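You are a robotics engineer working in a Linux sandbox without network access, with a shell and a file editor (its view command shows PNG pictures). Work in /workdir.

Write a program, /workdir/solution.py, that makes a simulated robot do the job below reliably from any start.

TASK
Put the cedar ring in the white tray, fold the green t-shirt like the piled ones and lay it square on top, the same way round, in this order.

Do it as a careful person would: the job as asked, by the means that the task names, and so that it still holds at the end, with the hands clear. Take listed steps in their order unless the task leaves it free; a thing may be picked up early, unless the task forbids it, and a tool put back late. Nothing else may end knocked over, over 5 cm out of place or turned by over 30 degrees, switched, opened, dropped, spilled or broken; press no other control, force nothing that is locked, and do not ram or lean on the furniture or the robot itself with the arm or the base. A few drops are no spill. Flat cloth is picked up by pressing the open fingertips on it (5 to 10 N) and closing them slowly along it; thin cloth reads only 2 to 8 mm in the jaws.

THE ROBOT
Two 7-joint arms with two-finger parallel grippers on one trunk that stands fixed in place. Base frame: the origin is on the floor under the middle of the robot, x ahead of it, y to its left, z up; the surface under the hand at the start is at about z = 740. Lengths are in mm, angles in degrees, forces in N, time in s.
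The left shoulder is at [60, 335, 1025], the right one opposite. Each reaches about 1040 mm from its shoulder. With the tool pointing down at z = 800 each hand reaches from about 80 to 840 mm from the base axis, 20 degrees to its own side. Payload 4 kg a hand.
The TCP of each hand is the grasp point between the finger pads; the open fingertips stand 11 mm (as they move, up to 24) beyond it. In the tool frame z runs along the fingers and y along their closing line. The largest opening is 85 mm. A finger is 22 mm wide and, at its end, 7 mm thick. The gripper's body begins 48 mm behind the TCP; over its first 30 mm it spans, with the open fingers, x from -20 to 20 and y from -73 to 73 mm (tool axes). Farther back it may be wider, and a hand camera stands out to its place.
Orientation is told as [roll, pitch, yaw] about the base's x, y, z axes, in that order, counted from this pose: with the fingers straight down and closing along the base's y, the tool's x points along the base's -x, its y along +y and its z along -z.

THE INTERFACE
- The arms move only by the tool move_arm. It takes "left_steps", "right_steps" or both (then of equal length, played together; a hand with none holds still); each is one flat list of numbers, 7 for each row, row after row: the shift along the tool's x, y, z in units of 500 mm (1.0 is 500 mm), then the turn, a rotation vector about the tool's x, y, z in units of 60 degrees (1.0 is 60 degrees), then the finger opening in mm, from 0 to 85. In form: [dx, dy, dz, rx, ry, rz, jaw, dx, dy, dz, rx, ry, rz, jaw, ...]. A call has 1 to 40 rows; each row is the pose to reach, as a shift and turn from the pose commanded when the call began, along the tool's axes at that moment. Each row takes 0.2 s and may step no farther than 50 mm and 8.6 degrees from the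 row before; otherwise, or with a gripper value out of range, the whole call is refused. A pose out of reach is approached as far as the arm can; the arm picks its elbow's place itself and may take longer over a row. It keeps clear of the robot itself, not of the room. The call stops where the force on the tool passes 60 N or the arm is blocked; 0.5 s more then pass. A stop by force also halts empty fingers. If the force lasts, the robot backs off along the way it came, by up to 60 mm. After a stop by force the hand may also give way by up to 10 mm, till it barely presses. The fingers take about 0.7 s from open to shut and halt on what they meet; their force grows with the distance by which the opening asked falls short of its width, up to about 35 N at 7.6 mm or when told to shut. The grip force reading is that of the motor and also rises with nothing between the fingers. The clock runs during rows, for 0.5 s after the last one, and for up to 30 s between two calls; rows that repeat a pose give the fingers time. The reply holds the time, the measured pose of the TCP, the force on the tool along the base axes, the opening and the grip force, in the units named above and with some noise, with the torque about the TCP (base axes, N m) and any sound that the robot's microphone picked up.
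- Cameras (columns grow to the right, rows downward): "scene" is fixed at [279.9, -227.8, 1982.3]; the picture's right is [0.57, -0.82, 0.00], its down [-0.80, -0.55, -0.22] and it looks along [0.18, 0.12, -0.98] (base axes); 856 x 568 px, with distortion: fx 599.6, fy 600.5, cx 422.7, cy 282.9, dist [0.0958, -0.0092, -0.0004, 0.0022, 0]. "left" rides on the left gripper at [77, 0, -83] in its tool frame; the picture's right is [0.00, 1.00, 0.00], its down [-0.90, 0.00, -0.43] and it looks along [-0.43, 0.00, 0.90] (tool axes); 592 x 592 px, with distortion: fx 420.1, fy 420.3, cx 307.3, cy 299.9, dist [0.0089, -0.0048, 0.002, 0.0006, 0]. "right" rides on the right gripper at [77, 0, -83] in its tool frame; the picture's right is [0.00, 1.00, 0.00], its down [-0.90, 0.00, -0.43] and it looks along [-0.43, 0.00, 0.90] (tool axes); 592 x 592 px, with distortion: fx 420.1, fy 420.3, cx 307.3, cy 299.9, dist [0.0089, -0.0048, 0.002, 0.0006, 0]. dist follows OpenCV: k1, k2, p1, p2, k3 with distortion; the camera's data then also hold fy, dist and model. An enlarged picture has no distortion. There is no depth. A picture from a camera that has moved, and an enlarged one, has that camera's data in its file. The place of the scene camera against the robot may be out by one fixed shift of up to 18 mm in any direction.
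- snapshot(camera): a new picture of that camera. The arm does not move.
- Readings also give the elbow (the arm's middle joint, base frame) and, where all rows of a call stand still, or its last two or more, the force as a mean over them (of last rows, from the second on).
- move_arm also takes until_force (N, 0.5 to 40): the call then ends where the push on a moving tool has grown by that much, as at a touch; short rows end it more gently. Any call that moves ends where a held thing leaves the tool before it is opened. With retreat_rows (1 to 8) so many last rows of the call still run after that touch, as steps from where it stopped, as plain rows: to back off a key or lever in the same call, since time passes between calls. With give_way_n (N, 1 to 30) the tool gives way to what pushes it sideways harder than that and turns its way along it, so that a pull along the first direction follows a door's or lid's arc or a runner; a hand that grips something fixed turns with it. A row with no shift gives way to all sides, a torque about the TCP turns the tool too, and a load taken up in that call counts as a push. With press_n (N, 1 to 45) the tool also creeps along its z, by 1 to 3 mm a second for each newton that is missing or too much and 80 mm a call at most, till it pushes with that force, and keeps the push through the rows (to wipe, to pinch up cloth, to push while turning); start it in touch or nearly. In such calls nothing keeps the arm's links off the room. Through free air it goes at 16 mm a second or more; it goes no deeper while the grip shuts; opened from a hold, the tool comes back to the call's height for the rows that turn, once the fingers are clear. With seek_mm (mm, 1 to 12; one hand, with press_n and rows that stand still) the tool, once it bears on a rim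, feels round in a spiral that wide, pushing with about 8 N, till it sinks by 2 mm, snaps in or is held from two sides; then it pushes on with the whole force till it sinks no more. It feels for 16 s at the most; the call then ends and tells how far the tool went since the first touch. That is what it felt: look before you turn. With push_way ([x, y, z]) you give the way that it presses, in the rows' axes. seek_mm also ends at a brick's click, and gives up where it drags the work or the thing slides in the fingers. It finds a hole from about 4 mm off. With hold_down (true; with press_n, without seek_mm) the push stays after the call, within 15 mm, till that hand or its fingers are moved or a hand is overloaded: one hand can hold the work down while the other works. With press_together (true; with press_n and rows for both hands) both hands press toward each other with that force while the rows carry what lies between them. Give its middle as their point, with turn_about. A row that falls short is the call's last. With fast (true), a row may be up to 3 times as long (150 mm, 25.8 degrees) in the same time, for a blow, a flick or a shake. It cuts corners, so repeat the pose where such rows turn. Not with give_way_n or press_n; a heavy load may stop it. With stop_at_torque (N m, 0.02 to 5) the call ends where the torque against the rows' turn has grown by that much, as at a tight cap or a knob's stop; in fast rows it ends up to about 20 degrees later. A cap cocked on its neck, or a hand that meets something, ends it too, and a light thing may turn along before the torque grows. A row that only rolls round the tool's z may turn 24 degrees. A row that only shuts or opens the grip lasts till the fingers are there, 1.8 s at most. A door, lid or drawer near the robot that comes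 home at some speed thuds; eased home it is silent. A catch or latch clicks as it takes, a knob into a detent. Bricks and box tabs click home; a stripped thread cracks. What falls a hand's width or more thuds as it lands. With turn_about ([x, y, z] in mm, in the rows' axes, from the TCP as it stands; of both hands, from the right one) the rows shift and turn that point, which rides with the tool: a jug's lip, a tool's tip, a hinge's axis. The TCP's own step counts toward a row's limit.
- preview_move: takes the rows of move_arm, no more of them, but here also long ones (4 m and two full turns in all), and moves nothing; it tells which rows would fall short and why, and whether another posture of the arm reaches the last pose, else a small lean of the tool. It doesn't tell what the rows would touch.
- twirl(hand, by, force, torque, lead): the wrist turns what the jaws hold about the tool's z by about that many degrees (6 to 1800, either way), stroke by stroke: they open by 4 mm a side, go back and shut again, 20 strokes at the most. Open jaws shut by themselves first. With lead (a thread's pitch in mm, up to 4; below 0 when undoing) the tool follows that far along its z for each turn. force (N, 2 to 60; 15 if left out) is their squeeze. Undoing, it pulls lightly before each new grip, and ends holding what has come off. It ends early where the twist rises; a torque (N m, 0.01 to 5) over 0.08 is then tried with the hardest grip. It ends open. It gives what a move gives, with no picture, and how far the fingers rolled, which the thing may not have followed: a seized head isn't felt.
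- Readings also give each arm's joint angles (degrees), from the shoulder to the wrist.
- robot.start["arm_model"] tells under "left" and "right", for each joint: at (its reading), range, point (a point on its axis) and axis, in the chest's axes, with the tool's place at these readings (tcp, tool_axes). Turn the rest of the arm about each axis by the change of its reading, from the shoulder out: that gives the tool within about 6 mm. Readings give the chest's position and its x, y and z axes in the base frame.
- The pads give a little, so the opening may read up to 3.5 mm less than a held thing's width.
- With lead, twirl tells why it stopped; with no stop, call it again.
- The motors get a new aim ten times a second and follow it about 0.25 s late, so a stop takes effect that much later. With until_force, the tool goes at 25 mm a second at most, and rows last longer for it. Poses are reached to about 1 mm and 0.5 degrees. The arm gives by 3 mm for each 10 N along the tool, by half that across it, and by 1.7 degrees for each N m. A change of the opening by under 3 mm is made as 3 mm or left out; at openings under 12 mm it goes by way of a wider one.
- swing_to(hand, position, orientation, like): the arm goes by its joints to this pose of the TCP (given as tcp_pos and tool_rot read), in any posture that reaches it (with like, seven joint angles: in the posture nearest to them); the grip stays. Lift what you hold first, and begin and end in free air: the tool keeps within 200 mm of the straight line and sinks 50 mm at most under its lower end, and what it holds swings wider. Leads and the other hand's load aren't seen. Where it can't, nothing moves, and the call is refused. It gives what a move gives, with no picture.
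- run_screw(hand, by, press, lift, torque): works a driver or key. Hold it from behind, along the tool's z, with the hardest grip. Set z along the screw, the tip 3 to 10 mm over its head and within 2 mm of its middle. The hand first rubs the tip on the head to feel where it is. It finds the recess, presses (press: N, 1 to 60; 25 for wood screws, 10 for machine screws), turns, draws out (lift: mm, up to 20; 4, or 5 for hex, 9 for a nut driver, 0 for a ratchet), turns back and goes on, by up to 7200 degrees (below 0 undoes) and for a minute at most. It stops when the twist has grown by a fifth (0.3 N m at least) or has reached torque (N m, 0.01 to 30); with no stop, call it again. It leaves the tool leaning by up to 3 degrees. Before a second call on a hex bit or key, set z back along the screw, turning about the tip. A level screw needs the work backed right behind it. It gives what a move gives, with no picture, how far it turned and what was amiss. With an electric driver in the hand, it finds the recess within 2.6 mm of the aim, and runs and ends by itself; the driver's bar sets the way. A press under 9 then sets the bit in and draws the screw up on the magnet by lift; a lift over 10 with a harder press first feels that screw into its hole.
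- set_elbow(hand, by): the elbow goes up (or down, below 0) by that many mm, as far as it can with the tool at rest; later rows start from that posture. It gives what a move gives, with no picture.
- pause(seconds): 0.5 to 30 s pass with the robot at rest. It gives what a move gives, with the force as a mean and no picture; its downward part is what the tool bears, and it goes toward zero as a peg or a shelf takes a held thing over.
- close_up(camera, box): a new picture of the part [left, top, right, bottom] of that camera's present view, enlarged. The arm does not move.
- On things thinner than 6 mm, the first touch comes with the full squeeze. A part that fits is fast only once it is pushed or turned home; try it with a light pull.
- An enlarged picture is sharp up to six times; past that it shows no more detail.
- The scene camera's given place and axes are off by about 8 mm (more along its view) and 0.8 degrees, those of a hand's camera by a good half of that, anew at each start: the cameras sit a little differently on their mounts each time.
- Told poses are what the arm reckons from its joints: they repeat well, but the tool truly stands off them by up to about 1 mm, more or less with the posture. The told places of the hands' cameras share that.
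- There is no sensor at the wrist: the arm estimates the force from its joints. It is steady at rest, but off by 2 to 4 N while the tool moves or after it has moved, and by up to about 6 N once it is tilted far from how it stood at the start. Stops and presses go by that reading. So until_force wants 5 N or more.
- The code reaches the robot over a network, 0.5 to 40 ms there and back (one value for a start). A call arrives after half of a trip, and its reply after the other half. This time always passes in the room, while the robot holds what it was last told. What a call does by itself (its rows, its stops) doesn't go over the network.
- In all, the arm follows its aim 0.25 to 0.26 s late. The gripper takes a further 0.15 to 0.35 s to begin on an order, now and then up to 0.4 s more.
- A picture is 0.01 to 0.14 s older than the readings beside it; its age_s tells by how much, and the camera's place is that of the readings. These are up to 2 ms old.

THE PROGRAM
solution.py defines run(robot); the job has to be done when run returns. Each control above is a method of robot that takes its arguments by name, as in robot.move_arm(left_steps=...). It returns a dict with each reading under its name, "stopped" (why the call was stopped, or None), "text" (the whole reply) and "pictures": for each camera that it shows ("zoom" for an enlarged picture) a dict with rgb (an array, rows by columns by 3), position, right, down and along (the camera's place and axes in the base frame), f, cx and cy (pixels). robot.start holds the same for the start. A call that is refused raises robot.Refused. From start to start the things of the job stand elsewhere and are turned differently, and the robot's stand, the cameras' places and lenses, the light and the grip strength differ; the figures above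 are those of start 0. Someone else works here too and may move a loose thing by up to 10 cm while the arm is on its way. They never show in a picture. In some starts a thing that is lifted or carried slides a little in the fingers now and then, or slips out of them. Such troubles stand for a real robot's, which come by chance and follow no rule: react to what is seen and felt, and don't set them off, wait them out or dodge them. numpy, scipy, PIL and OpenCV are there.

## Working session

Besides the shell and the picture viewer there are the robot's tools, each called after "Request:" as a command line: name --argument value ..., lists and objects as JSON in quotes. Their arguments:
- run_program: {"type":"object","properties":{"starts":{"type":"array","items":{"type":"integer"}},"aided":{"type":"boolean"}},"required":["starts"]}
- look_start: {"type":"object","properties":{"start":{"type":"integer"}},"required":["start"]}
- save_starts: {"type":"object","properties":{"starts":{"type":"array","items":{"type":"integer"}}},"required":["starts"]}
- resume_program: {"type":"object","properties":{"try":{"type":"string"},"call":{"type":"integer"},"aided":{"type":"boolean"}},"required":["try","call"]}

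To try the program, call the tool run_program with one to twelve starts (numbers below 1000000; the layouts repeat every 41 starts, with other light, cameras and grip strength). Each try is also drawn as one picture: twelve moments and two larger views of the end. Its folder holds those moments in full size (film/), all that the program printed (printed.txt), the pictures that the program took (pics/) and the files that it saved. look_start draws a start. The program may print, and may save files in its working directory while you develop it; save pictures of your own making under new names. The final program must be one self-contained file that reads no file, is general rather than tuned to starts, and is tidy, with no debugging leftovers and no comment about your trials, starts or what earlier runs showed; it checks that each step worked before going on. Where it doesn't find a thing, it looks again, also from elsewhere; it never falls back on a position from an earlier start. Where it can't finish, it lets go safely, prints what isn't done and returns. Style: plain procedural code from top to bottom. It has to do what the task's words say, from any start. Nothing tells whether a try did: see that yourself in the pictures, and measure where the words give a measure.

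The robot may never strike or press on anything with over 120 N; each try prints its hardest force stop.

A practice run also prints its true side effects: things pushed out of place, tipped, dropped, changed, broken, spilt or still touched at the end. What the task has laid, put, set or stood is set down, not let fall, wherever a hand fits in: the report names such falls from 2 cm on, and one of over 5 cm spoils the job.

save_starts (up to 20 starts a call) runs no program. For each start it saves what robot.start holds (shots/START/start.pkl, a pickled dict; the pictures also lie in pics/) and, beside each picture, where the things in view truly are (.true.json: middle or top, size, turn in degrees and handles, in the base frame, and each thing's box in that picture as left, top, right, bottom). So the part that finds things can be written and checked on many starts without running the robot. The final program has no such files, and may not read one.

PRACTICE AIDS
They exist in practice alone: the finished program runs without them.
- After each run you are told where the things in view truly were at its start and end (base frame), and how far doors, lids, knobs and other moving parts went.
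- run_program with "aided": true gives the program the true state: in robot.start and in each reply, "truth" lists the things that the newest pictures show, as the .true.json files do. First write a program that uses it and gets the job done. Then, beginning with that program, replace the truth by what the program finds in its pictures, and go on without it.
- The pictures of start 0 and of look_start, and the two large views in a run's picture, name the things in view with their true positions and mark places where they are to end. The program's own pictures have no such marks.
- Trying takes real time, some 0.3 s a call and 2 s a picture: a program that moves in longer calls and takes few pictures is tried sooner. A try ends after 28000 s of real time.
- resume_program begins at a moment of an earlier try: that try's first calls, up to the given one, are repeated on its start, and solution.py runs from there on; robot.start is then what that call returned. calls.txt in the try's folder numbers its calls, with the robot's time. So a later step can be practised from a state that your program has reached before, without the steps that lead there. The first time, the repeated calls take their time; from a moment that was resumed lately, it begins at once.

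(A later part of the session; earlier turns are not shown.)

```bash
cd /workdir/dev; cat core.py
```

```text
import time
import numpy as np
import cv2
from scipy.optimize import least_squares
from scipy.spatial import cKDTree
from scipy.spatial.distance import cdist
from scipy.spatial.transform import Rotation as Rot

HANDS = ("left", "right")
SIDE = {"left": 1.0, "right": -1.0}
DOWN = np.diag([-1.0, 1.0, -1.0])
UPPER_ARM, FOREARM, HAND_LENGTH, REACH = 420.8, 314.4, 309.5, 712.0
TABLE = 740.0
S = {}
T0 = time.time()


class Trouble(Exception):
    pass


def log(*a):
    with open("log.txt", "a") as f:
        print("[%5.1f %4.0f]" % (S.get("t", 0), time.time() - T0), *[np.round(x, 1).tolist() if isinstance(x, (np.ndarray, float)) else x for x in a], file=f)


def unit(v):
    return np.asarray(v, float) / (np.linalg.norm(v) + 1e-9)


def heading(v):
    return np.degrees(np.arctan2(v[1], v[0]))


def way(angle):
    return np.array([np.cos(np.radians(angle)), np.sin(np.radians(angle))])


def wrap(angle, period=360.0):
    return (angle + period / 2) % period - period / 2


def shoulder(hand):
    return np.array([60.0, 335.0 * SIDE[hand], 1025.0])


def tool_axes(yaw, lean):
    tip = cv2.Rodrigues(np.radians([lean[1], -lean[0], 0.0]))[0]
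    return tip @ cv2.Rodrigues(np.radians([0.0, 0.0, yaw]))[0] @ DOWN


def axes(q):
    return tool_axes(q[3], q[4:6])


def posture(hand, p, R):
    """Bearing, shoulder, elbow and wrist angles of the elbow-up arm, and the wrist's distance."""
    d = p - HAND_LENGTH * R[:, 2] - shoulder(hand)
    far = np.linalg.norm(d)
    span = min(far, UPPER_ARM + FOREARM - 1)
    elbow = 180 - np.degrees(np.arccos(np.clip((UPPER_ARM ** 2 + FOREARM ** 2 - span ** 2) / (2 * UPPER_ARM * FOREARM), -1, 1)))
    upper = np.degrees(np.arccos(d[2] / far) - np.arccos(np.clip((UPPER_ARM ** 2 + span ** 2 - FOREARM ** 2) / (2 * UPPER_ARM * span), -1, 1)))
    slope = np.radians(upper + elbow)
    forearm = np.r_[np.sin(slope) * unit(d[:2]), np.cos(slope)]
    return heading(d), upper, elbow, np.degrees(np.arccos(np.clip(forearm @ R[:, 2], -1, 1))), far


def in_reach(hand, p, R):
    *_, wrist, far = posture(hand, p, R)
    return far <= REACH and wrist <= 110


def reachable(hand, q):
    """The pose, leaned from or toward the shoulder as far as the arm needs."""
    out = unit((q[:3] - shoulder(hand))[:2])
    q = q.copy()
    for _ in range(90):
        *_, wrist, far = posture(hand, q[:3], tool_axes(q[3], q[4:6]))
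        if far > REACH or wrist > 110:
            q[4:6] += out
        elif far < 262:
            q[4:6] -= out
        else:
            break
    return q


def arm_line(hand, q):
    """Points along the middle of the arm, from the shoulder to the gripper."""
    R = tool_axes(q[3], q[4:6])
    out, upper, *_ = posture(hand, q[:3], R)
    elbow = shoulder(hand) + UPPER_ARM * np.r_[way(upper)[1] * way(out), way(upper)[0]]
    joints = [shoulder(hand), elbow, q[:3] - HAND_LENGTH * R[:, 2], q[:3] - 70 * R[:, 2]]
    return np.vstack([np.linspace(a, b, 12) for a, b in zip(joints, joints[1:])])


def clearance(left, right):
    return cdist(arm_line("left", left), arm_line("right", right)).min()


def feasible(poses):
    """The poses within reach, with the wrists leaned apart where the arms come close."""
    poses = {h: reachable(h, q) for h, q in poses.items()}
    for _ in range(20):
        if len(poses) < 2 or clearance(poses["left"], poses["right"]) > 125:
            break
        poses = {h: reachable(h, q - [0, 0, 0, 0, 0, 1.5 * SIDE[h], 0]) for h, q in poses.items()}
    return poses


def note(reply, hands=HANDS):
    S["last"] = reply
    S["t"] = reply.get("t", 0)
    for h in hands:
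        R = Rot.from_euler("xyz", reply[h + "_tool_rot"], degrees=True).as_matrix() @ DOWN
        p = np.array(reply[h + "_tcp_pos"], float)
        lean = unit(R[:2, 2]) * np.degrees(np.arccos(np.clip(-R[2, 2], -1, 1)))
        flat = tool_axes(0.0, lean).T @ R
        near = S[h][3] if h in S else 180.0
        S[h] = np.r_[p, near + wrap(-heading(flat[:2, 0]) - near), lean, S[h][6] if h in S else 85.0]
    return reply


def begin(robot):
    S["robot"] = robot
    note(robot.start)


def row(hand, q):
    now = S[hand]
    R0 = tool_axes(now[3], now[4:6])
    turn = Rot.from_matrix(R0.T @ tool_axes(q[3], q[4:6])).as_rotvec(degrees=True)
    return [float(v) for v in np.r_[R0.T @ (q[:3] - now[:3]) / 500.0, turn / 60.0, np.clip(q[6], 0, 85)]]


def leg_rows(now, aim, step, least):
    """Rows from the poses now to the poses aim, for all hands together."""
    n = max([least] + [int(np.ceil(np.linalg.norm(aim[h][:3] - now[h][:3]) / step - 1e-6)) for h in aim])
    while True:
        rows = [now] + [feasible({h: np.r_[(now[h] + (aim[h] - now[h]) * k / n)[:6], aim[h][6]] for h in aim}) for k in range(1, n + 1)]
        turns = [Rot.from_matrix(axes(a[h]).T @ axes(b[h])).magnitude() for h in aim for a, b in zip(rows, rows[1:])]
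        excess = np.degrees(max(turns)) / 8.0
        if excess <= 1 or n > 100:
            return {h: [poses[h] for poses in rows[1:]] for h in aim}
        n = int(np.ceil(n * excess))


def go(*legs, step=45.0, pressing=False, **options):
    """Each leg: {hand: dict(p=, by=, yaw=, lean=, jaw=)}, with step and rows if wanted."""
    hands = [h for h in HANDS if any(h in leg for leg in legs)]
    now = {h: S[h].copy() for h in hands}
    path = {h: [] for h in hands}
    for leg in legs:
        aim = {h: now[h].copy() for h in hands}
        for h in hands:
            for key, part in (("p", slice(0, 3)), ("yaw", 3), ("lean", slice(4, 6)), ("jaw", 6)):
                if key in leg.get(h, {}):
                    aim[h][part] = leg[h][key]
            aim[h][:3] += leg.get(h, {}).get("by", (0, 0, 0))
        rows = leg_rows(now, aim, leg.get("step", step), leg.get("rows", 1))
        for h in hands:
            path[h] += rows[h]
            now[h] = rows[h][-1]
    for i in range(0, len(path[hands[0]]), 40):
        part = {h: path[h][i:i + 40] for h in hands}
        reply = S["robot"].move_arm(**{h + "_steps": [v for q in part[h] for v in row(h, q)] for h in hands}, **options)
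        S.update({h: part[h][-1].copy() for h in hands})
        short = [f"{key}: {reply[key]}" for key in reply if "out of reach" in key]
        note(reply, hands if short or reply["stopped"] or not pressing else ())
        if reply["stopped"] and "until_force" in options and "as much as was asked" in reply["stopped"]:
            return True
        if short or reply["stopped"]:
            log("!!", reply["stopped"], short, [reply[h + "_joint angles"] for h in HANDS])
            raise Trouble(reply["stopped"] or short[0])
    return False


def still(hands, rows=2):
    return {**{h: {} for h in hands}, "rows": rows}


def swing(hand, p, yaw, lean=(0.0, 0.0)):
    q = reachable(hand, np.r_[p, yaw, lean, S[hand][6]])
    R = tool_axes(q[3], q[4:6])
    out, upper, elbow, wrist, _ = posture(hand, q[:3], R)
    like = [-SIDE[hand] * out, upper, 0.0, elbow, 0.0, wrist, SIDE[hand] * (180 + out - yaw)]
    angles = Rot.from_matrix(R @ DOWN.T).as_euler("xyz", degrees=True)
    reply = S["robot"].swing_to(hand=hand, position=[float(v) for v in q[:3]], orientation=[float(v) for v in angles], like=[float(v) for v in like])
    S[hand][3] = yaw
    note(reply, [hand])
    log("swing", hand, reply[hand + "_joint angles"])


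def brief(tag, hands=HANDS):
    r = S["last"]
    log(tag, *[x for h in hands for x in ("|" + h[0], np.array(r[h + "_tcp_pos"]), S[h][3:6].round().astype(int).tolist(), "F", r[h + "_force"], "jaw", r[h + "_opening"], r[h + "_grasp_force"], "q357", [round(r[h + "_joint angles"][k]) for k in (2, 4, 6)])])


def truth(r, name):
    for x in r.get("truth", []):
        if x["name"] == name:
            return x


def tee(r):
    g = truth(r, "green t-shirt")
    if g:
        log("  tee", np.array(g["own_corners"]).astype(int), "neck", g["neck"], "open", g["lies_open"], "top", g["top_z"])
    return g


def look(cam):
    r = S["robot"].snapshot(camera=cam)
    S["truth"] = tee(r)
    return r["pictures"][cam]


def tip_len(jaw):
    return 24.0 - 13.0 * (jaw / 85.0) ** 2


def tip_pose(tip, yaw, lean, jaw, up=0.0):
    R = tool_axes(yaw, lean)
    return dict(p=np.r_[tip[:2], tip[2] if len(tip) > 2 else TABLE] - tip_len(jaw) * R[:, 2] + [0, 0, up + 4 * abs(R[2, 0])], yaw=yaw, lean=np.array(lean, float), jaw=jaw)


def grip_pose(hand, xy, closing):
    """Yaw and lean for fingers that close along the heading closing, or as near to it as the reach allows."""
    p = np.r_[xy, TABLE + 32.0]
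    out = heading(p - shoulder(hand))
    wanted = out + 180 + wrap(closing + 90 - out - 180, 180)
    for share in np.linspace(0, 1, 7):
        yaw = wanted + share * (out + 180 - wanted)
        for lean in np.arange(0, 12 + 30 * share, 2.0):
            if in_reach(hand, p, tool_axes(yaw, -lean * way(yaw))):
                return yaw, -lean * way(yaw)
    raise Trouble("out of reach")


def pinch(aims, jaw, press=8.0, steps=(0.45, 0.0), clear=130):
    """aims: {hand: (xy, yaw, lean)}"""
    sink = {h: 0.0 for h in aims}
    def at(opening, up):
        return {h: tip_pose(*aims[h], opening, up - sink[h]) for h in aims}
    go(at(jaw, clear), at(jaw, 25), still(aims))
    free = {h: S["last"][h + "_force"][2] for h in aims}
    go({**at(jaw, 10), "step": 15}, {**at(jaw, 0), "step": 5}, still(aims), pressing=True)
    brief("touch", aims)
    for h in aims:
        sink[h] = float(np.clip(0.4 * (press - S["last"][h + "_force"][2] + free[h]), -1.0, 4.0))
    go(at(jaw, 0), *[at(jaw * share, 0) for share in steps], still(aims, 1), pressing=True)
    brief("shut %s" % np.round(list(sink.values()), 1), aims)
    return all(S["last"][h + "_opening"] > 1.2 for h in aims)


def let_go(hands, jaw=30, up=100):
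    go({**{h: dict(jaw=jaw) for h in hands}, "rows": 2}, {**{h: dict(by=[0, 0, 30]) for h in hands}, "step": 15}, {h: dict(by=[0, 0, up]) for h in hands})


def green(rgb):
    f = cv2.GaussianBlur(rgb, (0, 0), 1.0).astype(np.float32)
    return (f[..., 1] > 1.12 * f[..., 0] + 2) & (f[..., 1] > 1.08 * f[..., 2] + 2)


def project(pic, P):
    d = P - pic["position"]
    z = d @ pic["along"]
    x, y = d @ pic["right"] / z, d @ pic["down"] / z
    k1, k2, p1, p2, k3 = pic["dist"] if pic.get("dist") is not None else np.zeros(5)
    r2 = x * x + y * y
    g = 1 + k1 * r2 + k2 * r2 * r2 + k3 * r2 ** 3
    return np.stack([pic["cx"] + pic["f"] * (x * g + 2 * p1 * x * y + p2 * (r2 + 2 * x * x)), pic["cy"] + pic.get("fy", pic["f"]) * (y * g + p1 * (r2 + 2 * y * y) + 2 * p2 * x * y)], -1)


def park(hand):
    return dict(p=[400, SIDE[hand] * 380, 1080], yaw=180, lean=[0, 0], jaw=85)


def twisted(hand):
    return abs(S["last"][hand + "_joint angles"][2]) > 25


def view(o):
    go({"right": park("right"), "left": dict(p=o + [400, 0, 1250], yaw=180, lean=[25.4, 0], jaw=85)})
    brief("view")
    for h in HANDS:
        if twisted(h):
            swing(h, S[h][:3], S[h][3], S[h][4:6])
    return look("left")
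```

```bash
cd /workdir/dev; cat flat.py; cat e6.py; cat e7.py
```

```text
RES = 2.0
HALF = np.array([[0, 0], [0, 158], [248, 160], [245, 200], [315, 238], [395, 137], [430, 60], [438, 52], [427, 30], [425, 0]], float)
OUTLINE = np.vstack([HALF[1:], HALF[-2:0:-1] * [1, -1]])


def grid(o):
    X, Y = np.meshgrid(np.arange(280, 900, RES) + o[0], np.arange(-420, 620, RES) + o[1], indexing="ij")
    return np.stack([X, Y], -1)


def flat_view(pic, G, z):
    uv = project(pic, np.dstack([G, np.full(G.shape[:2], z)])).astype(np.float32)
    return cv2.remap(pic["rgb"], uv[..., 0], uv[..., 1], cv2.INTER_LINEAR)


def shirt_outline(pic, o, z=744.0):
    G = grid(o)
    m = cv2.morphologyEx(green(flat_view(pic, G, z)).astype(np.uint8), cv2.MORPH_OPEN, np.ones((2, 2)))
    cs, _ = cv2.findContours(m, cv2.RETR_EXTERNAL, cv2.CHAIN_APPROX_NONE)
    c = max(cs, key=cv2.contourArea)[:, 0]
    return G[c[:, 1], c[:, 0]]


def resample(poly, step):
    closed = np.vstack([poly, poly[:1]])
    s = np.r_[0, np.cumsum(np.linalg.norm(np.diff(closed, axis=0), axis=1))]
    t = np.arange(0, s[-1], step)
    return np.stack([np.interp(t, s, closed[:, k]) for k in range(2)], -1)


def fit_flat(contour):
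    model = resample(OUTLINE, 6.0)
    pts = resample(contour, 2.0)
    tree = cKDTree(pts)
    best = None
    for a in range(0, 360, 30):
        R = np.array([way(a), way(a + 90)])
        t = pts.mean(0) - model.mean(0) @ R
        for it in range(30):
            P = model @ R + t
            d, i = tree.query(P)
            w = 1 / (1 + (d / max(4.0, 40 - 2 * it)) ** 2)
            mp, mq = np.average(model, 0, w), np.average(pts[i], 0, w)
            H = ((model - mp) * w[:, None]).T @ (pts[i] - mq)
            a2 = np.degrees(np.arctan2(H[0, 1] - H[1, 0], H[0, 0] + H[1, 1]))
            R = np.array([way(a2), way(a2 + 90)])
            t = mq - mp @ R
        cost = np.minimum(d, 25).mean()
        if best is None or cost < best[0]:
            best = (cost, t, R)
    return best



V = {}


def home():
    for h in ("right", "left"):
        swing(h, park(h)["p"], 180)


def move_ring(hand, src, dst):
    yaw, lean = grip_pose(hand, src[:2], 90)
    go({hand: tip_pose(src, yaw, lean, 85, 120)}, {hand: {**tip_pose(src, yaw, lean, 48, 2), "jaw": 75}, "step": 30}, {hand: dict(jaw=0)})
    brief("ring", [hand])
    yaw, lean = grip_pose(hand, dst[:2], 90)
    def at(up):
        return {hand: {**tip_pose(dst, yaw, lean, 48, up), "jaw": 0}}
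    go({hand: dict(by=[0, 0, 100])}, at(150), at(14))
    go(at(-6), step=5, until_force=5)
    brief("set", [hand])
    go({hand: dict(jaw=70), "rows": 2}, {hand: dict(by=[0, 0, 120])}, {hand: park(hand)})


def one_drag(o, tip, c):
    d = unit(tip - c)
    xy = tip - 12 * d
    h = "left"
    pinch({h: (xy, *grip_pose(h, xy, heading(d)))}, 40)
    go({h: dict(by=[0, 0, 200])}, {h: dict(p=o + [540, -110, 1230], yaw=180)}, {h: dict(p=o + [540, -60, 1050])}, {h: dict(p=o + [540, 220, 780], lean=[0, 0])})
    let_go([h], 40)


def stretch(middle, most):
    gap = np.linalg.norm(S["left"][:2] - S["right"][:2])
    go({h: dict(p=middle + [0, SIDE[h] * gap / 2, 0], lean=[20, 0]) for h in HANDS})
    go({h: dict(p=middle + [0, SIDE[h] * most / 2, 0]) for h in HANDS}, step=10, until_force=5)
    brief("taut")
    return np.linalg.norm(S["left"][:2] - S["right"][:2])


def two_lay(o, a, b, c):
    if a[1] < b[1]:
        a, b = b, a
    pts = {"left": a + 12 * unit(c - a), "right": b + 12 * unit(c - b)}
    pinch({h: (pts[h], *grip_pose(h, pts[h], heading(c - pts[h]))) for h in HANDS}, 40)
    gap = np.linalg.norm(a - b) - 30
    m = o + [480, 0, 1170]
    go({h: dict(by=[0, 0, 100]) for h in HANDS}, {h: dict(p=m + [0, SIDE[h] * gap / 2, 0], yaw=180, lean=[20, 0]) for h in HANDS})
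    half = stretch(m, 520) / 2 - 6
    def both(x, z, **k):
        return {h: dict(p=o + [x, SIDE[h] * half, z], **k) for h in HANDS}
    go(both(400, 1110, lean=[0, 0]), both(680, 810), both(740, 775), step=40)
    let_go(HANDS, 40)


def centre_line(o):
    return float(np.clip(0, o[1] - 65, o[1] + 30))


def hem_lay(o, a, b, c, swap=False):
    """a for the left hand, b for the right"""
    d = unit(a - b)
    inward = np.array([d[1], -d[0]]); inward *= np.sign(inward @ (c - a))
    pts = {"left": a - 15 * d + V["hem_in"] * inward, "right": b + 15 * d + V["hem_in"] * inward}
    phi, end = wrap(heading(d) - 90), -90 if swap else 0
    base = {}
    for h in HANDS:
        out = heading(np.r_[pts[h], 0] - shoulder(h))
        for base[h] in ((270, 90) if h == "left" else (90, 270)):
            if all(out + 25 < base[h] + t < out + 335 for t in (phi, end)):
                break
    aims = {h: (pts[h], base[h] + phi, reachable(h, np.r_[pts[h], 772, base[h] + phi, 0, 0, 0])[4:6]) for h in HANDS}
    pinch(aims, 30)
    gap = np.linalg.norm(pts["left"] - pts["right"])
    def pair(m, ang, **k):
        return {h: dict(p=m + np.r_[SIDE[h] * gap / 2 * way(90 + ang), 0], yaw=base[h] + ang, **k) for h in HANDS}
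    y = centre_line(o)
    m0 = np.r_[(pts["left"] + pts["right"]) / 2, 860]
    m1 = np.array([o[0] + 600, y, 1235])
    go(pair(m0, phi), *[pair(m0 + (m1 - m0) * f, phi * (1 - f)) for f in (0.25, 0.5, 0.75, 1)])
    gap = min(stretch(m1, 310) - 10, 292)
    if swap:
        s = 1 if o[1] >= 0 else -1
        m2 = np.array([o[0] + 570, o[1] + s * 230, 1230])
        go(*[pair(m1 + (m2 - m1) * f, -90 * f) for f in (0.25, 0.5, 0.75, 1)], pair(m2 - [0, 0, 100], -90), pair(np.array([m2[0], -s * 30, 775]), -90, lean=[0, 0]), step=35)
    else:
        go(pair(np.array([o[0] + 825, y, 1225]), 0), still(HANDS, V["wait"]), {**pair(np.array([o[0] + 800, y, 1180]), 0), "step": V["lay_step"]},
           {**pair(np.array([o[0] + 430, y, 820]), 0, lean=[0, 0]), "step": V["lay_step"]}, {**pair(np.array([o[0] + 372, y, 773]), 0, lean=[0, 0]), "step": 25}, step=35)
    brief("laid")
    let_go(HANDS)


def edge_at(loc, axis, at, width, sign):
    """The outermost place of the outline along one axis, within a band on the other."""
    band = loc[np.abs(loc[:, 1 - axis] - at) < width]
    return sign * np.max(sign * band[:, axis])


def side_fold(o, side, contour, t, R):
    loc = (contour - t) @ R.T
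    sl = loc[(loc[:, 0] > 230)]
    tip = sl[np.argmax(sl @ [0.2, side])]
    u = edge_at(loc, 0, side * 120, 10, -1) + V["corner_u"]
    pts = [np.array([u, edge_at(loc, 1, u, 8, side) - side * 6]), tip - [2, side * 12]]
    world = [p @ R + t for p in pts]
    order = ("right", "left") if side > 0 else ("left", "right")
    aims = {h: (w, *grip_pose(h, w, heading(R[1]))) for h, w in zip(order, world)}
    log("fold", side, pts)
    pinch(aims, 30)
    legs = []
    for f in np.linspace(0, 1, 9)[1:]:
        leg = {}
        for h, p, short in zip(order, pts, V["short"]):
            r = abs(p[1]) - 94.5 - short / 2
            y = p[1] - side * r * (1 - np.cos(np.pi * f))
            xy = np.array([p[0], y]) @ R + t
            leg[h] = tip_pose(xy, aims[h][1], aims[h][2] * (1 - f) + (f * side * 20 * R[1] if h == order[0] else 0), 0.0, 0.75 * r * np.sin(np.pi * f) + 14 * f)
        legs.append(leg)
    go(*legs, step=25)
    brief("folded")
    let_go(HANDS)


def half_fold(o, contour, t, R):
    loc = (contour - t) @ R.T
    cs = {}
    for h in HANDS:
        v = edge_at(loc, 1, 45, 10, SIDE[h]) - SIDE[h] * V["half_in"]
        cs[h] = np.array([edge_at(loc, 0, v, 8, -1) + 6, v])
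    aims = {h: (cs[h] @ R + t, heading(R[0]) + 180 + 90 * SIDE[h], (t[1] / 7 - SIDE[h] * 12) * R[1]) for h in HANDS}
    log("half", cs)
    pinch(aims, 32)
    legs = []
    for f in np.linspace(0, 1, 11)[1:]:
        leg = {}
        for h, p in cs.items():
            r = (V["hem_to"] - p[0]) / 2
            xy = np.array([p[0] + r * (1 - np.cos(np.pi * f)), p[1]]) @ R + t
            leg[h] = tip_pose(xy, aims[h][1], aims[h][2] + f * V["tilt"] * R[0], 0.0, 0.75 * r * np.sin(np.pi * f) + 22 * f)
        legs.append(leg)
    go(*legs, step=30)
    brief("halved")
    let_go(HANDS)


def transfer(o, contour, t, R):
    loc = (contour - t) @ R.T
    edge = edge_at(loc, 0, 0, 30, -1)
    part = loc[loc[:, 0] < edge + 100]
    xy = np.array([edge + V["fold_in"], (part[:, 1].min() + part[:, 1].max()) / 2]) @ R + t
    log("packet", np.ptp(loc, axis=0), edge, xy)
    yaw = heading(R[0]) + 90
    pinch({"left": (xy, yaw, np.zeros(2))}, V["fold_jaw"], press=12)
    go({"left": dict(p=np.r_[xy + 60 * R[0], 880])}, {"left": dict(p=np.r_[xy + 120 * R[0], 1080])}, {"left": dict(p=o + [590, 460, 1080], yaw=270, lean=[0, 0])}, {"left": {}, "rows": 4}, step=30)
    brief("hung", ["left"])
    go({"right": dict(p=o + [430, 130, 950], yaw=90, lean=[20, 55])})
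    look("right")
    go({"right": park("right")})
    go({"left": dict(p=o + [595, 460, 1030])}, {"left": dict(p=o + [440, 460, 880])}, {"left": dict(p=o + [380, 460, 815])}, step=20)
    brief("placed", ["left"])
    let_go(["left"], 44)
    go({"left": dict(p=o + [440, 440, 1050], yaw=180, lean=[25, 0], jaw=85)})
    look("left")


def job(robot):
    g = tee(robot.start)
    o = np.array(truth(robot.start, "tee tray")["top"]) - [717, -460, 744]
    home()
    spot = np.array([o[0] + 400, max(o[1] - 200, -200), 740])
    move_ring("left", o + [485, 455, 782], spot)
    move_ring("right", spot, o + [690, -460, 744])
    one_drag(o, np.array(g["own_corners"])[2, :2], np.array(g["centre"][:2]))
    view(o)
    g = S["truth"]
    oc = np.array(g["own_corners"])[:, :2]
    two_lay(o, oc[2], oc[3], np.array(g["centre"][:2]))
    for k in range(4):
        pic = view(o)
        g = S["truth"]
        oc = np.array(g["own_corners"])[:, :2]
        c = np.array(g["centre"][:2])
        contour = shirt_outline(pic, o)
        cost, t, R = fit_flat(contour)
        log("fit", cost, t, heading(R[0]))
        if cost < 9 and abs(heading(R[0])) < 15 and oc[1, 1] > oc[0, 1]:
            break
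        if k == 3:
            return
        if oc[1, 1] > oc[0, 1] - 100:
            hem_lay(o, oc[1], oc[0], c)
        else:
            hem_lay(o, oc[0], oc[1], c, True)
    for side in (1, -1):
        side_fold(o, side, contour, t, R)
        contour = shirt_outline(view(o), o)
    half_fold(o, contour, t, R)
    transfer(o, shirt_outline(view(o), o), t, R)


def run(robot):
    begin(robot)
    s = which(robot.start)
    k = [13, 2, 3, 4, 5, 6, 0, 7, 8, 23, 14, 9].index(s)
    V.update(hem_in=5, wait=4, lay_step=(35, 48)[k % 2], corner_u=(18, 30)[k // 2 % 2], short=(30, 30), half_in=(16, 28)[k % 2], hem_to=385, tilt=(0, -20, 0)[k % 3], fold_in=(8, 14, 20)[k % 3], fold_jaw=(34, 44, 56)[k % 3])
    log(V)
    try:
        job(robot)
    except Trouble as e:
        log("trouble", e)

def edge_at(loc, axis, at, width, sign):
    band = loc[np.abs(loc[:, 1 - axis] - at) < width]
    return sign * np.max(sign * band[:, axis])


def take(contour, sign):
    """sign: -1 fold edge near, +1 far"""
    mid = (contour[:, 1].min() + contour[:, 1].max()) / 2
    edge = edge_at(contour, 0, mid, 30, sign)
    pts = {}
    for h in HANDS:
        v = edge_at(contour, 1, edge - sign * 35, 10, SIDE[h]) - SIDE[h] * 20
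        pts[h] = np.array([edge_at(contour, 0, v, 8, sign) - sign * 8, v])
    log(pts)
    pinch({"left": (pts["left"], 90, np.array([0, -8.0])), "right": (pts["right"], 95, np.array([0, 22.0]))}, 34, press=10)
    return np.mean(list(pts.values()), 0), np.linalg.norm(pts["left"] - pts["right"])


def run(robot):
    begin(robot)
    o = np.zeros(3)
    contour = shirt_outline(robot.start["pictures"]["left"], o)
    m, gap = take(contour, -1)
    def pair(x, y, z, lean=22.0, left=-8.0):
        return {"left": tip_pose([x, y + gap / 2, z], 90, [0, left], 0), "right": tip_pose([x, y - gap / 2, z], 95, [0, lean], 0)}
    go(pair(m[0] + 30, m[1], 830), pair(m[0] + 150, m[1], 980), pair(450, m[1], 1010), still(HANDS, 3), step=30)
    look("scene")
    go(pair(450, m[1], 960), pair(610, m[1], 800), pair(675, m[1], 762), step=20)
    let_go(HANDS, 34)
    contour = shirt_outline(view(o), o)
    m, gap = take(contour, 1)
    go(pair(m[0] - 30, m[1], 830), pair(m[0] - 150, m[1], 1000), pair(m[0] - 150, m[1], 1050), pair(585, 460, 1050, 45, 0), still(HANDS, 3), step=30)
    brief("hung")
    look("scene")
    go(pair(590, 460, 1005, 45, 0), pair(440, 460, 845, 40, 0), pair(378, 460, 802, 35, 0), step=20)
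    brief("placed")
    let_go(HANDS, 34)
    go({"right": park("right"), "left": dict(p=o + [440, 440, 1050], yaw=180, lean=[25, 0], jaw=85)})
    look("left")
```

View /workdir/start0/pics/000_scene.png

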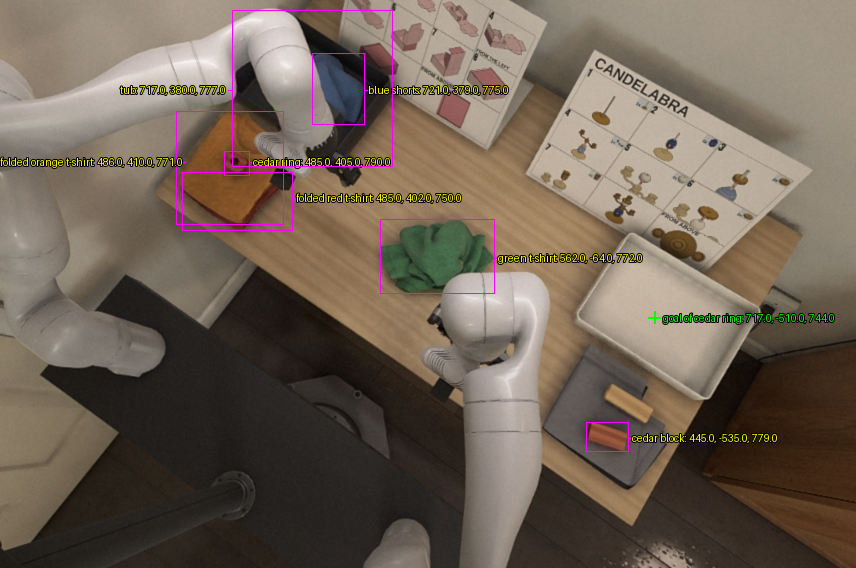

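```bash
cd /workdir/dev; cat s1.py data.py mock.py m6.py sheet.py mont.py which.py; ls ../runs/011_start1 ../runs/011_start1/pics; cat ../runs/009_start13/log.txt | cut -c1-220
```

```text
def camera_at(xy, yaw=180.0, z=TABLE + 615):
    lean = -25.4 * way(yaw)
    return dict(p=np.r_[xy, z] - tool_axes(yaw, lean) @ [77, 0, -83], yaw=yaw, lean=lean, jaw=85)


def run(robot):
    begin(robot)
    g = tee(robot.start)
    o = np.array(truth(robot.start, "tee tray")["top"]) - [717, -460, 744]
    for h in ("right", "left"):
        swing(h, park(h)["p"], 180)
    go({"left": camera_at([420, 50])})
    look("left")
    c = np.array(g["centre"][:2])
    go({"left": camera_at(c - [40, 0])})
    look("left")
    go({"left": camera_at(c - [40, 0], 90)})
    look("left")
    brief("cal")
    go({"left": camera_at([o[0] + 440, c[1] + 380]), "right": camera_at([o[0] + 440, c[1] - 380])})
    brief("sides")
    look("left")
    look("right")
    ring = o + [485, 455, 782]
    go({"left": tip_pose(ring, 180, [0, 0], 85, 60)})
    r = robot.snapshot(camera="left")
    log(truth(r, "cedar ring"))
import glob,json,sys,numpy as np,cv2,importlib.util
sys.path.insert(0,'/workdir/dev')
from topview import load
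def module(*files):
    import types
    M=types.ModuleType('sol'); exec(compile(''.join(open('/workdir/'+f).read() for f in files),'sol','exec'),M.__dict__); M.log=lambda *a:None; return M
def things(s): return {t['name']:t for t in json.load(open(f'/workdir/shots/{s if s<40 else 27}/pics/000_scene.true.json'))['things']}
def offset(s): return np.array(things(s)['tee tray']['top'])-[717,-460,744]
def pics(run,s): return [load(f) for f in sorted(glob.glob(f'/workdir/runs/{run}_start{s}/pics/*.png')) if '000_' not in f]
def starts(run): return sorted(int(d.split('start')[-1]) for d in glob.glob(f'/workdir/runs/{run}_start*'))
"""Kinematic stand-in: checks limits and arm clearance along all rows."""
import sys, pickle, numpy as np, cv2, os
from scipy.spatial.transform import Rotation as Rot
def segdist(a,b,c,d):
    t=np.linspace(0,1,12)[:,None]
    return np.min(np.linalg.norm((a+(b-a)*t)[:,None]-(c+(d-c)*t)[None],axis=2))
class Mock:
    class Refused(Exception): pass
    def __init__(s,M,start):
        s.M=M; s.start=start; s.t=0; s.n=0
        s.P={h:np.array(start[h+'_tcp_pos'],float) for h in M.HANDS}
        s.R={h:Rot.from_euler('xyz',start[h+'_tool_rot'],degrees=True).as_matrix()@M.DOWN for h in M.HANDS}
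        s.J={h:85. for h in M.HANDS}; s.warn=[]
    def links(s,h):
        M=s.M; out,up,el,wr,far=M.posture(h,s.P[h],s.R[h])
        sh=M.shoulder(h); e=sh+M.UPPER_ARM*np.r_[np.sin(np.radians(up))*M.way(out),np.cos(np.radians(up))]
        w=s.P[h]-M.HAND_LENGTH*s.R[h][:,2]; z=s.R[h][:,2]
        return [(sh,e),(e,w),(w,s.P[h]-70*z),(s.P[h]-100*z,s.P[h]-100*z+65*s.R[h][:,0])],(out,up,el,wr,far)
    def reply(s):
        r={'stopped':None,'t':s.t,'text':''}
        for h in s.M.HANDS:
            r[h+'_tcp_pos']=s.P[h].tolist(); r[h+'_tool_rot']=Rot.from_matrix(s.R[h]@s.M.DOWN.T).as_euler('xyz',degrees=True).tolist()
            r[h+'_force']=[0,0,0]; r[h+'_opening']=max(s.J[h],3); r[h+'_grasp_force']=0; r[h+'_joint angles']=[0]*7; r[h+'_elbow']=[0,0,0]
        return r
    def check(s):
        L={h:s.links(h) for h in s.M.HANDS}
        c=min(segdist(*a,*b) for a in L['left'][0] for b in L['right'][0]); w=[]
        if c<122: w.append(('clear',round(c)))
        for h in L:
            out,up,el,wr,far=L[h][1]
            if far>722 or far<255: w.append((h+' far',round(far)))
            if wr>113: w.append((h+' q6',round(wr)))
            x=s.R[h][:,0]; z=s.R[h][:,2]; n=np.r_[s.M.way(out+90),0]; ax=np.cross(z,n)
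            q7=np.degrees(np.arctan2(x@n,x@ax/np.linalg.norm(ax)))
            if abs(q7)>160: w.append((h+' q7',round(q7)))
        return w
    def move_arm(s,left_steps=None,right_steps=None,**k):
        rows={h:np.reshape(v,(-1,7)) for h,v in (('left',left_steps),('right',right_steps)) if v}
        P0=dict(s.P); R0=dict(s.R); worst={}
        for i in range(len(next(iter(rows.values())))):
            for h,r in rows.items():
                p=P0[h]+R0[h]@r[i,:3]*500; R=R0[h]@Rot.from_rotvec(r[i,3:6]*60,degrees=True).as_matrix()
                assert np.linalg.norm(p-s.P[h])<=50.01 and np.degrees(Rot.from_matrix(s.R[h].T@R).magnitude())<=8.6,(h,i)
                s.P[h],s.R[h],s.J[h]=p,R,r[i,6]
            s.t+=0.2
            for key,v in s.check():
                if key not in worst or (v<worst[key][0] if key=='clear' or v<300 and 'far' in key else abs(v)>abs(worst[key][0])): worst[key]=(v,i,s.P['left'].round().tolist(),s.P['right'].round().tolist())
            if 'until_force' in k and i>=1: break
        s.t+=0.5; s.n+=1
        f=sys._getframe(2); where=f.f_code.co_name+'<'+f.f_back.f_code.co_name
        for key,v in worst.items(): print('  ',where,key,v)
        return s.reply()
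    def swing_to(s,hand,position,orientation,like):
        s.P[hand]=np.array(position); s.R[hand]=Rot.from_euler('xyz',orientation,degrees=True).as_matrix()@s.M.DOWN; s.t+=6
        return s.reply()
    def snapshot(s,camera):
        r=s.reply(); r['pictures']={camera:None}; return r
import sys,pickle,json,numpy as np,os,importlib.util
sys.path.insert(0,'/workdir/dev'); from mock import Mock
os.chdir('/tmp')
for s in map(int,sys.argv[1:]):
    sp=importlib.util.spec_from_file_location('sol','/workdir/solution.py'); M=importlib.util.module_from_spec(sp); sp.loader.exec_module(M)
    st=pickle.load(open(f'/workdir/shots/{s}/start.pkl','rb')); st['truth']=json.load(open(f'/workdir/shots/{s}/pics/000_scene.true.json'))['things']
    o=np.array(M.truth(st,'tee tray')['top'])-[717,-460,744]; print(s,o)
    r=Mock(M,st); y=M.centre_line(o)
    def G(oc): return dict(own_corners=[[a+o[0],b+o[1],741] for a,b in oc],centre=np.mean(oc,0)+o[:2])
    yt=y-o[1]
    gs=iter([G([[550,-90],[570,-50],[545,227],[620,-165]]),G([[520,150],[500,-140],[744,-210],[741,222]]),G([[420,-30-o[1]],[720,-30-o[1]],[744,210],[741,222]]) ,G([[365,yt-158],[365,yt+158],[680,yt+238],[680,yt-238]])]+[None]*9)
    def look(cam): M.S['truth']=next(gs)
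    M.look=look
    def shape(clip,u0=0):
        p=M.resample(M.OUTLINE,2.); p[:,1]=np.clip(p[:,1],*clip); p[:,0]=np.maximum(p[:,0],u0); return p+[o[0]+365,y]
    cs=iter([shape((-50,50))]*2+[shape((-300,300)),shape((-300,95)),shape((-95,95)),shape((-95,95),205)])
    M.shirt_outline=lambda pic,o: next(cs)
    M.run(r); print('  time',r.t,r.n)
import sys,glob,cv2,numpy as np,re
sys.path.insert(0,'/workdir/dev')
from mont import mont
run=sys.argv[1]; w=int(sys.argv[2]); sel=sys.argv[3].split(',') if len(sys.argv)>3 and sys.argv[3]!='-' else None
lo,hi=(int(sys.argv[4]),int(sys.argv[5])) if len(sys.argv)>5 else (0,99)
rows=[]
for d in sorted(glob.glob(f'/workdir/runs/{run}_start*'),key=lambda d:int(d.split('start')[-1])):
    if sel and d.split('start')[-1] not in sel: continue
    fs=[f for f in sorted(glob.glob(d+'/pics/*_left.png')+glob.glob(d+'/pics/*_right.png')) if '000_' not in f]
    fs=fs[lo:hi] if hi else fs[lo:]
    if fs: rows.append([(cv2.imread(f)[0:440,80:520],d.split('start')[-1]+':'+f.split('/')[-1][:5]) for f in fs])
n=max(map(len,rows)); ims=[];ls=[]
for r in rows:
    r=r+[(np.zeros((440,440,3),np.uint8),'')]*(n-len(r)); ims+=[x[0] for x in r]; ls+=[x[1] for x in r]
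mont(ims,'/workdir/dev/t.png',n,w,ls)
import sys,cv2,numpy as np,glob
def mont(files,out,cols=3,w=None,labels=None):
    ims=[cv2.imread(f) if isinstance(f,str) else f for f in files]
    w=w or ims[0].shape[1]
    ims=[cv2.resize(i,(w,int(i.shape[0]*w/i.shape[1])),interpolation=cv2.INTER_AREA) for i in ims]
    h=max(i.shape[0] for i in ims)
    ims=[cv2.copyMakeBorder(i,0,h-i.shape[0],0,0,0) for i in ims]
    for k,(i,f) in enumerate(zip(ims,files)):
        l=labels[k] if labels else (f.replace('runs/','').replace('/pics','').replace('.png','').replace('start','s') if isinstance(f,str) else str(k))
        cv2.putText(i,l,(3,12),0,0.42,(0,0,0),3); cv2.putText(i,l,(3,12),0,0.42,(0,255,255),1)
    while len(ims)%cols: ims.append(np.zeros_like(ims[0]))
    cv2.imwrite(out,np.vstack([np.hstack(ims[r:r+cols]) for r in range(0,len(ims),cols)]))
if __name__=='__main__':
    mont(sys.argv[3:],'/workdir/dev/t.png',int(sys.argv[1]),int(sys.argv[2]))


def which(start):
    d = {(523, 148): 0, (413, 203): 1, (431, 160): 2, (491, 390): 3, (466, 420): 4, (435, 326): 5, (444, 122): 6, (427, 336): 7, (494, 360): 8, (404, 219): 9, (441, 318): 10, (417, 194): 11, (407, 213): 12, (502, 209): 13, (414, 199): 14, (438, 141): 15, (516, 383): 16, (450, 429): 17, (447, 310): 18, (438, 137): 19, (500, 406): 20, (430, 332): 21, (426, 173): 22, (459, 292): 23, (486, 242): 24, (481, 253): 25, (492, 232): 26, (428, 168): 27, (411, 206): 28, (408, 212): 29, (421, 185): 30, (424, 177): 31, (508, 192): 32, (409, 209): 33, (499, 379): 34, (402, 223): 35, (530, 324): 36, (415, 197): 37, (417, 193): 38, (424, 181): 39}
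    p = start["left_tcp_pos"]
    return d[min(d, key=lambda k: abs(k[0] - p[0]) + abs(k[1] - p[1]))]
../runs/011_start1:
calls.txt
film
film.png
log.txt
pics
printed.txt
solution.py

../runs/011_start1/pics:
000_left.json
000_left.png
000_right.json
000_right.png
000_scene.json
000_scene.png
006_left.json
006_left.png
009_left.json
009_left.png
011_left.json
011_left.png
014_left.json
014_left.png
015_right.json
015_right.png
017_left.json
017_left.png
[  0.0    0] {'hem_in': 5, 'wait': 4, 'lay_step': 35, 'corner_u': 18, 'short': (30, 30), 'half_in': 16, 'hem_to': 385, 'tilt': 0, 'fold_in': 8, 'fold_jaw': 34}
[  0.0    0]   tee [[489, 0, 741], [561, 9, 741], [617, -94, 741], [513, 81, 741]] neck [652.0, -18.0, 745.0] open 0.2 top 851.0
[  7.8    4] swing right [-8.4, 4.8, 0.0, 95.3, 0.2, 80.1, 8.2]
[ 15.7   10] swing left [-8.5, 4.6, 0.1, 95.5, 0.0, 79.8, 8.6]
[ 19.6   13] ring |l [484.0, 455.1, 804.1] [180, 0, 0] F [-0.2, 1.0, -0.6] jaw 47.3 31.7 q357 [2, -2, 18]
[ 26.8   21] set |l [400.9, -199.7, 762.6] [180, 0, 0] F [-0.4, 1.3, 1.9] jaw 47.3 32.1 q357 [-2, 2, -58]
[ 36.5   30] ring |r [399.2, -200.7, 761.8] [180, 0, 0] F [1.0, 0.6, 0.8] jaw 47.3 31.8 q357 [-5, 8, -28]
[ 42.0   37] set |r [690.2, -459.3, 765.5] [180, 0, 0] F [2.4, 1.7, -2.3] jaw 47.3 31.9 q357 [-4, 4, 10]
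[ 52.1   64] touch |l [612.7, -83.2, 765.5] [207, 0, 0] F [-1.1, 1.0, 5.3] jaw 40.5 1.1 q357 [7, -7, -61]
[ 58.2  111] shut [1.6] |l [613.0, -83.3, 767.4] [207, 0, 0] F [-0.8, 0.7, 5.1] jaw 4.1 7.3 q357 [7, -7, -61]
[ 69.8  170] view |l [398.0, -0.3, 1249.8] [180, 25, 0] F [1.0, 0.0, 0.2] jaw 84.7 0.1 q357 [-4, 22, -55] |r [400.7, -380.3, 1079.9] [180, 0, 0] F [1.9, 1.4, -1.6] jaw 85.3 0.1 q357 [-6, 0, 8]
[ 69.8  172]   tee [[495, -113, 751], [573, -60, 785], [538, 232, 753], [602, -176, 741]] neck [505.0, 39.0, 742.0] open 0.3 top 804.0
[ 75.8  195] touch |l [539.9, 219.8, 765.9] [186, 0, 0] F [-2.0, 1.5, 10.5] jaw 40.5 1.3 q357 [4, -5, -14] |r [600.4, -163.6, 765.9] [192, 0, 0] F [0.7, -0.9, 8.4] jaw 40.5 0.9 q357 [-10, 11, -12]
[ 81.9  262] shut [-1.  -0.7] |l [540.2, 219.5, 767.8] [186, 0, 0] F [0.7, -0.3, 6.5] jaw 4.4 31.9 q357 [4, -5, -14] |r [600.4, -163.4, 768.2] [192, 0, 0] F [2.3, 0.3, 5.3] jaw 6.1 12.2 q357 [-10, 11, -12]
[ 87.2  316] taut |l [479.6, 210.9, 1170.0] [180, 20, -1] F [0.9, -2.6, -0.4] jaw 4.4 31.6 q357 [4, 6, -20] |r [479.6, -211.9, 1170.5] [180, 20, 1] F [3.4, 4.0, -2.0] jaw 5.1 31.9 q357 [-9, 7, -21]
[ 96.5  377] view |l [399.0, 1.4, 1251.3] [180, 25, 0] F [0.7, 1.1, 1.1] jaw 84.7 0.0 q357 [1, 21, -54] |r [400.0, -379.9, 1080.8] [180, 0, 0] F [4.2, 0.8, 0.7] jaw 85.3 0.0 q357 [-3, 0, 9]
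[ 96.5  378]   tee [[477, -154, 746], [481, 162, 745], [745, 217, 755], [739, -214, 741]] neck [647.0, 16.0, 746.0] open 0.7 top 774.0
[ 96.5  378] fit 13.3 [465.9, 1.3] 0.2
[102.1  389] touch |l [486.8, 145.9, 765.5] [269, 0, 0] F [-0.4, 2.0, 5.0] jaw 30.3 0.8 q357 [15, -18, -96] |r [483.8, -138.9, 765.2] [89, 0, 0] F [1.5, 0.4, 5.3] jaw 30.9 0.5 q357 [2, -2, -112]
[108.3  434] shut [1.5 0.6] |l [488.8, 145.6, 766.2] [269, 0, 0] F [1.5, 1.8, 6.8] jaw 2.4 3.9 q357 [15, -18, -97] |r [484.2, -138.7, 766.0] [89, 0, 0] F [3.5, 0.4, 4.7] jaw 2.7 32.1 q357 [2, -2, -113]
[114.3  468] taut |l [599.2, 154.5, 1234.6] [270, 20, 0] F [1.2, 0.3, 0.3] jaw 1.7 31.8 q357 [25, -6, -104] |r [599.3, -155.3, 1236.1] [90, 20, 0] F [2.4, 4.7, -2.4] jaw 2.4 31.5 q357 [6, 3, -108]
[121.0  506] laid |l [372.0, 147.6, 773.6] [270, 0, 0] F [1.4, 1.2, 0.0] jaw 1.7 31.2 q357 [14, -18, -102] |r [371.4, -148.1, 772.7] [90, 0, -1] F [3.9, 1.3, -0.5] jaw 2.4 31.5 q357 [1, -1, -120]
[126.7  517] view |l [402.4, -1.5, 1249.4] [180, 25, 0] F [1.2, 2.5, 0.4] jaw 85.3 0.1 q357 [5, 20, -52] |r [400.3, -380.8, 1079.5] [180, 0, 0] F [1.7, 2.0, -0.9] jaw 85.3 0.1 q357 [7, -1, 10]
[126.7  519]   tee [[360, -158, 744], [364, 157, 748], [693, 173, 747], [668, -176, 741]] neck [784.0, -9.0, 744.0] open 0.9 top 769.0
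[126.7  519] fit 5.8 [364.8, -6.3] -0.7
[126.7  519] fold 1 [array([ 19.62293335, 152.64288608]), array([346.73659  , 192.4924087])]
[132.7  538] touch |r [386.6, 146.2, 765.3] [179, 0, 0] F [2.0, -0.8, 5.4] jaw 30.3 1.3 q357 [-9, 9, -62] |l [714.8, 181.5, 765.9] [179, 0, 0] F [-0.8, 1.8, 5.2] jaw 29.9 0.3 q357 [7, -8, -8]
[134.3  550] shut [0.8 1.4] |r [387.4, 145.9, 766.0] [179, 0, 0] F [2.6, -0.3, 4.7] jaw 2.7 31.8 q357 [-9, 10, -63] |l [715.6, 180.0, 766.6] [179, 0, 0] F [0.2, 0.1, 4.3] jaw 2.4 31.8 q357 [7, -8, -8]
[138.1  578] folded |l [712.0, 15.5, 778.2] [179, 4, -2] F [1.0, 1.2, 1.0] jaw 2.4 31.3 q357 [8, -8, -22] |r [385.2, 51.1, 776.3] [179, 0, 20] F [2.3, 0.4, -1.2] jaw 2.7 31.0 q357 [-24, 4, -44]
[144.6  596] view |l [401.3, -2.7, 1250.7] [180, 25, 0] F [1.0, 1.4, -0.2] jaw 85.3 0.0 q357 [10, 18, -52] |r [400.7, -379.7, 1080.3] [180, 0, 0] F [1.0, 1.1, -1.4] jaw 85.3 0.0 q357 [-16, 1, 7]
[144.6  598]   tee [[355, -150, 746], [366, 47, 754], [696, 43, 765], [665, -175, 741]] neck [781.0, -4.0, 743.0] open 0.7 top 779.0
[144.6  598] fold -1 [array([  12.49509914, -141.64628551]), array([ 345.45098326, -177.55117672])]
[150.7  616] touch |l [375.4, -148.6, 765.7] [179, 0, 0] F [-1.1, 2.5, 7.4] jaw 29.9 1.5 q357 [4, -4, -53] |r [709.4, -188.1, 765.4] [179, 0, 0] F [0.0, -0.4, 3.3] jaw 29.9 0.2 q357 [-16, 16, -21]
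[156.9  664] shut [0.4 1.3] |l [376.2, -148.3, 766.4] [179, 0, 0] F [0.0, 2.0, 6.0] jaw 2.7 6.5 q357 [4, -4, -53] |r [709.4, -187.2, 766.1] [179, 0, 0] F [0.8, 0.8, 3.2] jaw 3.7 31.5 q357 [-16, 16, -21]
[159.8  684] folded |l [376.9, -75.4, 776.4] [179, 0, -20] F [1.2, 2.8, 1.7] jaw 2.7 6.1 q357 [-16, -13, -30] |r [710.2, -51.9, 777.0] [179, 0, 0] F [2.2, 0.2, -1.4] jaw 3.7 31.5 q357 [-14, 14, -28]
[165.3  698] view |l [400.5, 2.3, 1249.3] [180, 26, 0] F [1.2, 1.8, 0.8] jaw 85.3 0.1 q357 [-5, 22, -55] |r [400.2, -381.4, 1079.5] [180, 0, 0] F [2.3, 2.1, -0.7] jaw 85.3 0.0 q357 [-16, 2, 8]
[165.3  702]   tee [[361, -86, 764], [366, 38, 754], [696, 35, 765], [674, -78, 756]] neck [781.0, -13.0, 743.0] open 0.6 top 779.0
[165.3  702] half {'left': array([ 4.12572341, 78.95854068]), 'right': array([  0.18402539, -91.26628853])}
[171.7  720] touch |l [372.9, 76.6, 767.8] [269, 0, -13] F [2.7, 2.4, 11.8] jaw 29.6 1.3 q357 [-4, -33, -89] |r [364.8, -102.0, 766.5] [89, 0, 11] F [3.2, 0.2, 9.0] jaw 32.3 1.6 q357 [-15, -3, -117]
[177.8  767] shut [-1.  -0.6] |l [372.4, 76.9, 768.8] [269, 0, -13] F [2.8, 3.3, 9.0] jaw 4.1 9.1 q357 [-3, -33, -89] |r [365.0, -101.4, 767.7] [89, 0, 11] F [4.2, 1.3, 5.7] jaw 4.4 5.8 q357 [-15, -4, -116]
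[182.7  800] halved |l [751.0, 72.8, 786.1] [269, 1, -14] F [0.7, 2.7, 1.2] jaw 4.1 8.3 q357 [10, -24, -98] |r [748.1, -107.4, 785.8] [89, 0, 11] F [1.8, 2.4, -0.4] jaw 4.1 4.9 q357 [-10, -1, -104]
[188.3  816] view |l [398.9, 1.2, 1251.9] [180, 25, 0] F [2.2, 1.7, 0.5] jaw 85.3 0.0 q357 [-1, 22, -54] |r [398.7, -379.3, 1080.6] [180, 0, 0] F [1.2, 2.4, -1.1] jaw 85.3 0.1 q357 [-45, 5, 3]
[191.0  819] swing right [-13.7, 4.6, -5.8, 95.3, 0.6, 80.0, 7.9]
[191.0  820]   tee [[788, -86, 742], [784, 35, 746], [689, 26, 755], [664, -76, 751]] neck [773.0, -11.0, 742.0] open 0.3 top 773.0
[191.0  820] packet [217.1, 207.0] 212.9 [585.7, -12.1]
[196.5  834] touch |l [586.8, -12.2, 766.8] [89, 0, 0] F [0.0, 1.4, 6.9] jaw 34.7 0.4 q357 [-15, 16, 48]
[199.0  852] shut [2.2] |l [588.2, -12.4, 768.0] [89, 0, 0] F [1.7, 0.9, 8.2] jaw 4.8 20.6 q357 [-15, 16, 48]
[207.3  900] hung |l [589.5, 459.5, 1081.3] [270, 0, 0] F [-0.1, 1.3, -0.8] jaw 4.4 18.9 q357 [19, -10, -70]
[211.6  920]   tee [[535, 462, 840], [580, 418, 822], [605, 402, 817], [579, 532, 852]] neck [555.0, 462.0, 875.0] open 0.1 top 1072.0
[219.8  961] placed |l [379.8, 458.3, 816.0] [270, 0, 0] F [2.4, 1.1, 2.3] jaw 4.8 19.6 q357 [16, -14, -54]
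[225.3  976]   tee [[535, 464, 783], [572, 426, 783], [596, 401, 796], [545, 537, 791]] neck [540.0, 471.0, 789.0] open 0.3 top 847.0
```

```bash
cd /workdir/dev; python sheet.py 009 260 13,23,2,6,4,5,0 0 7; python -c "
import cv2; print(cv2.imread('t.png').shape)"
```

```text
(1820, 1820, 3)
```

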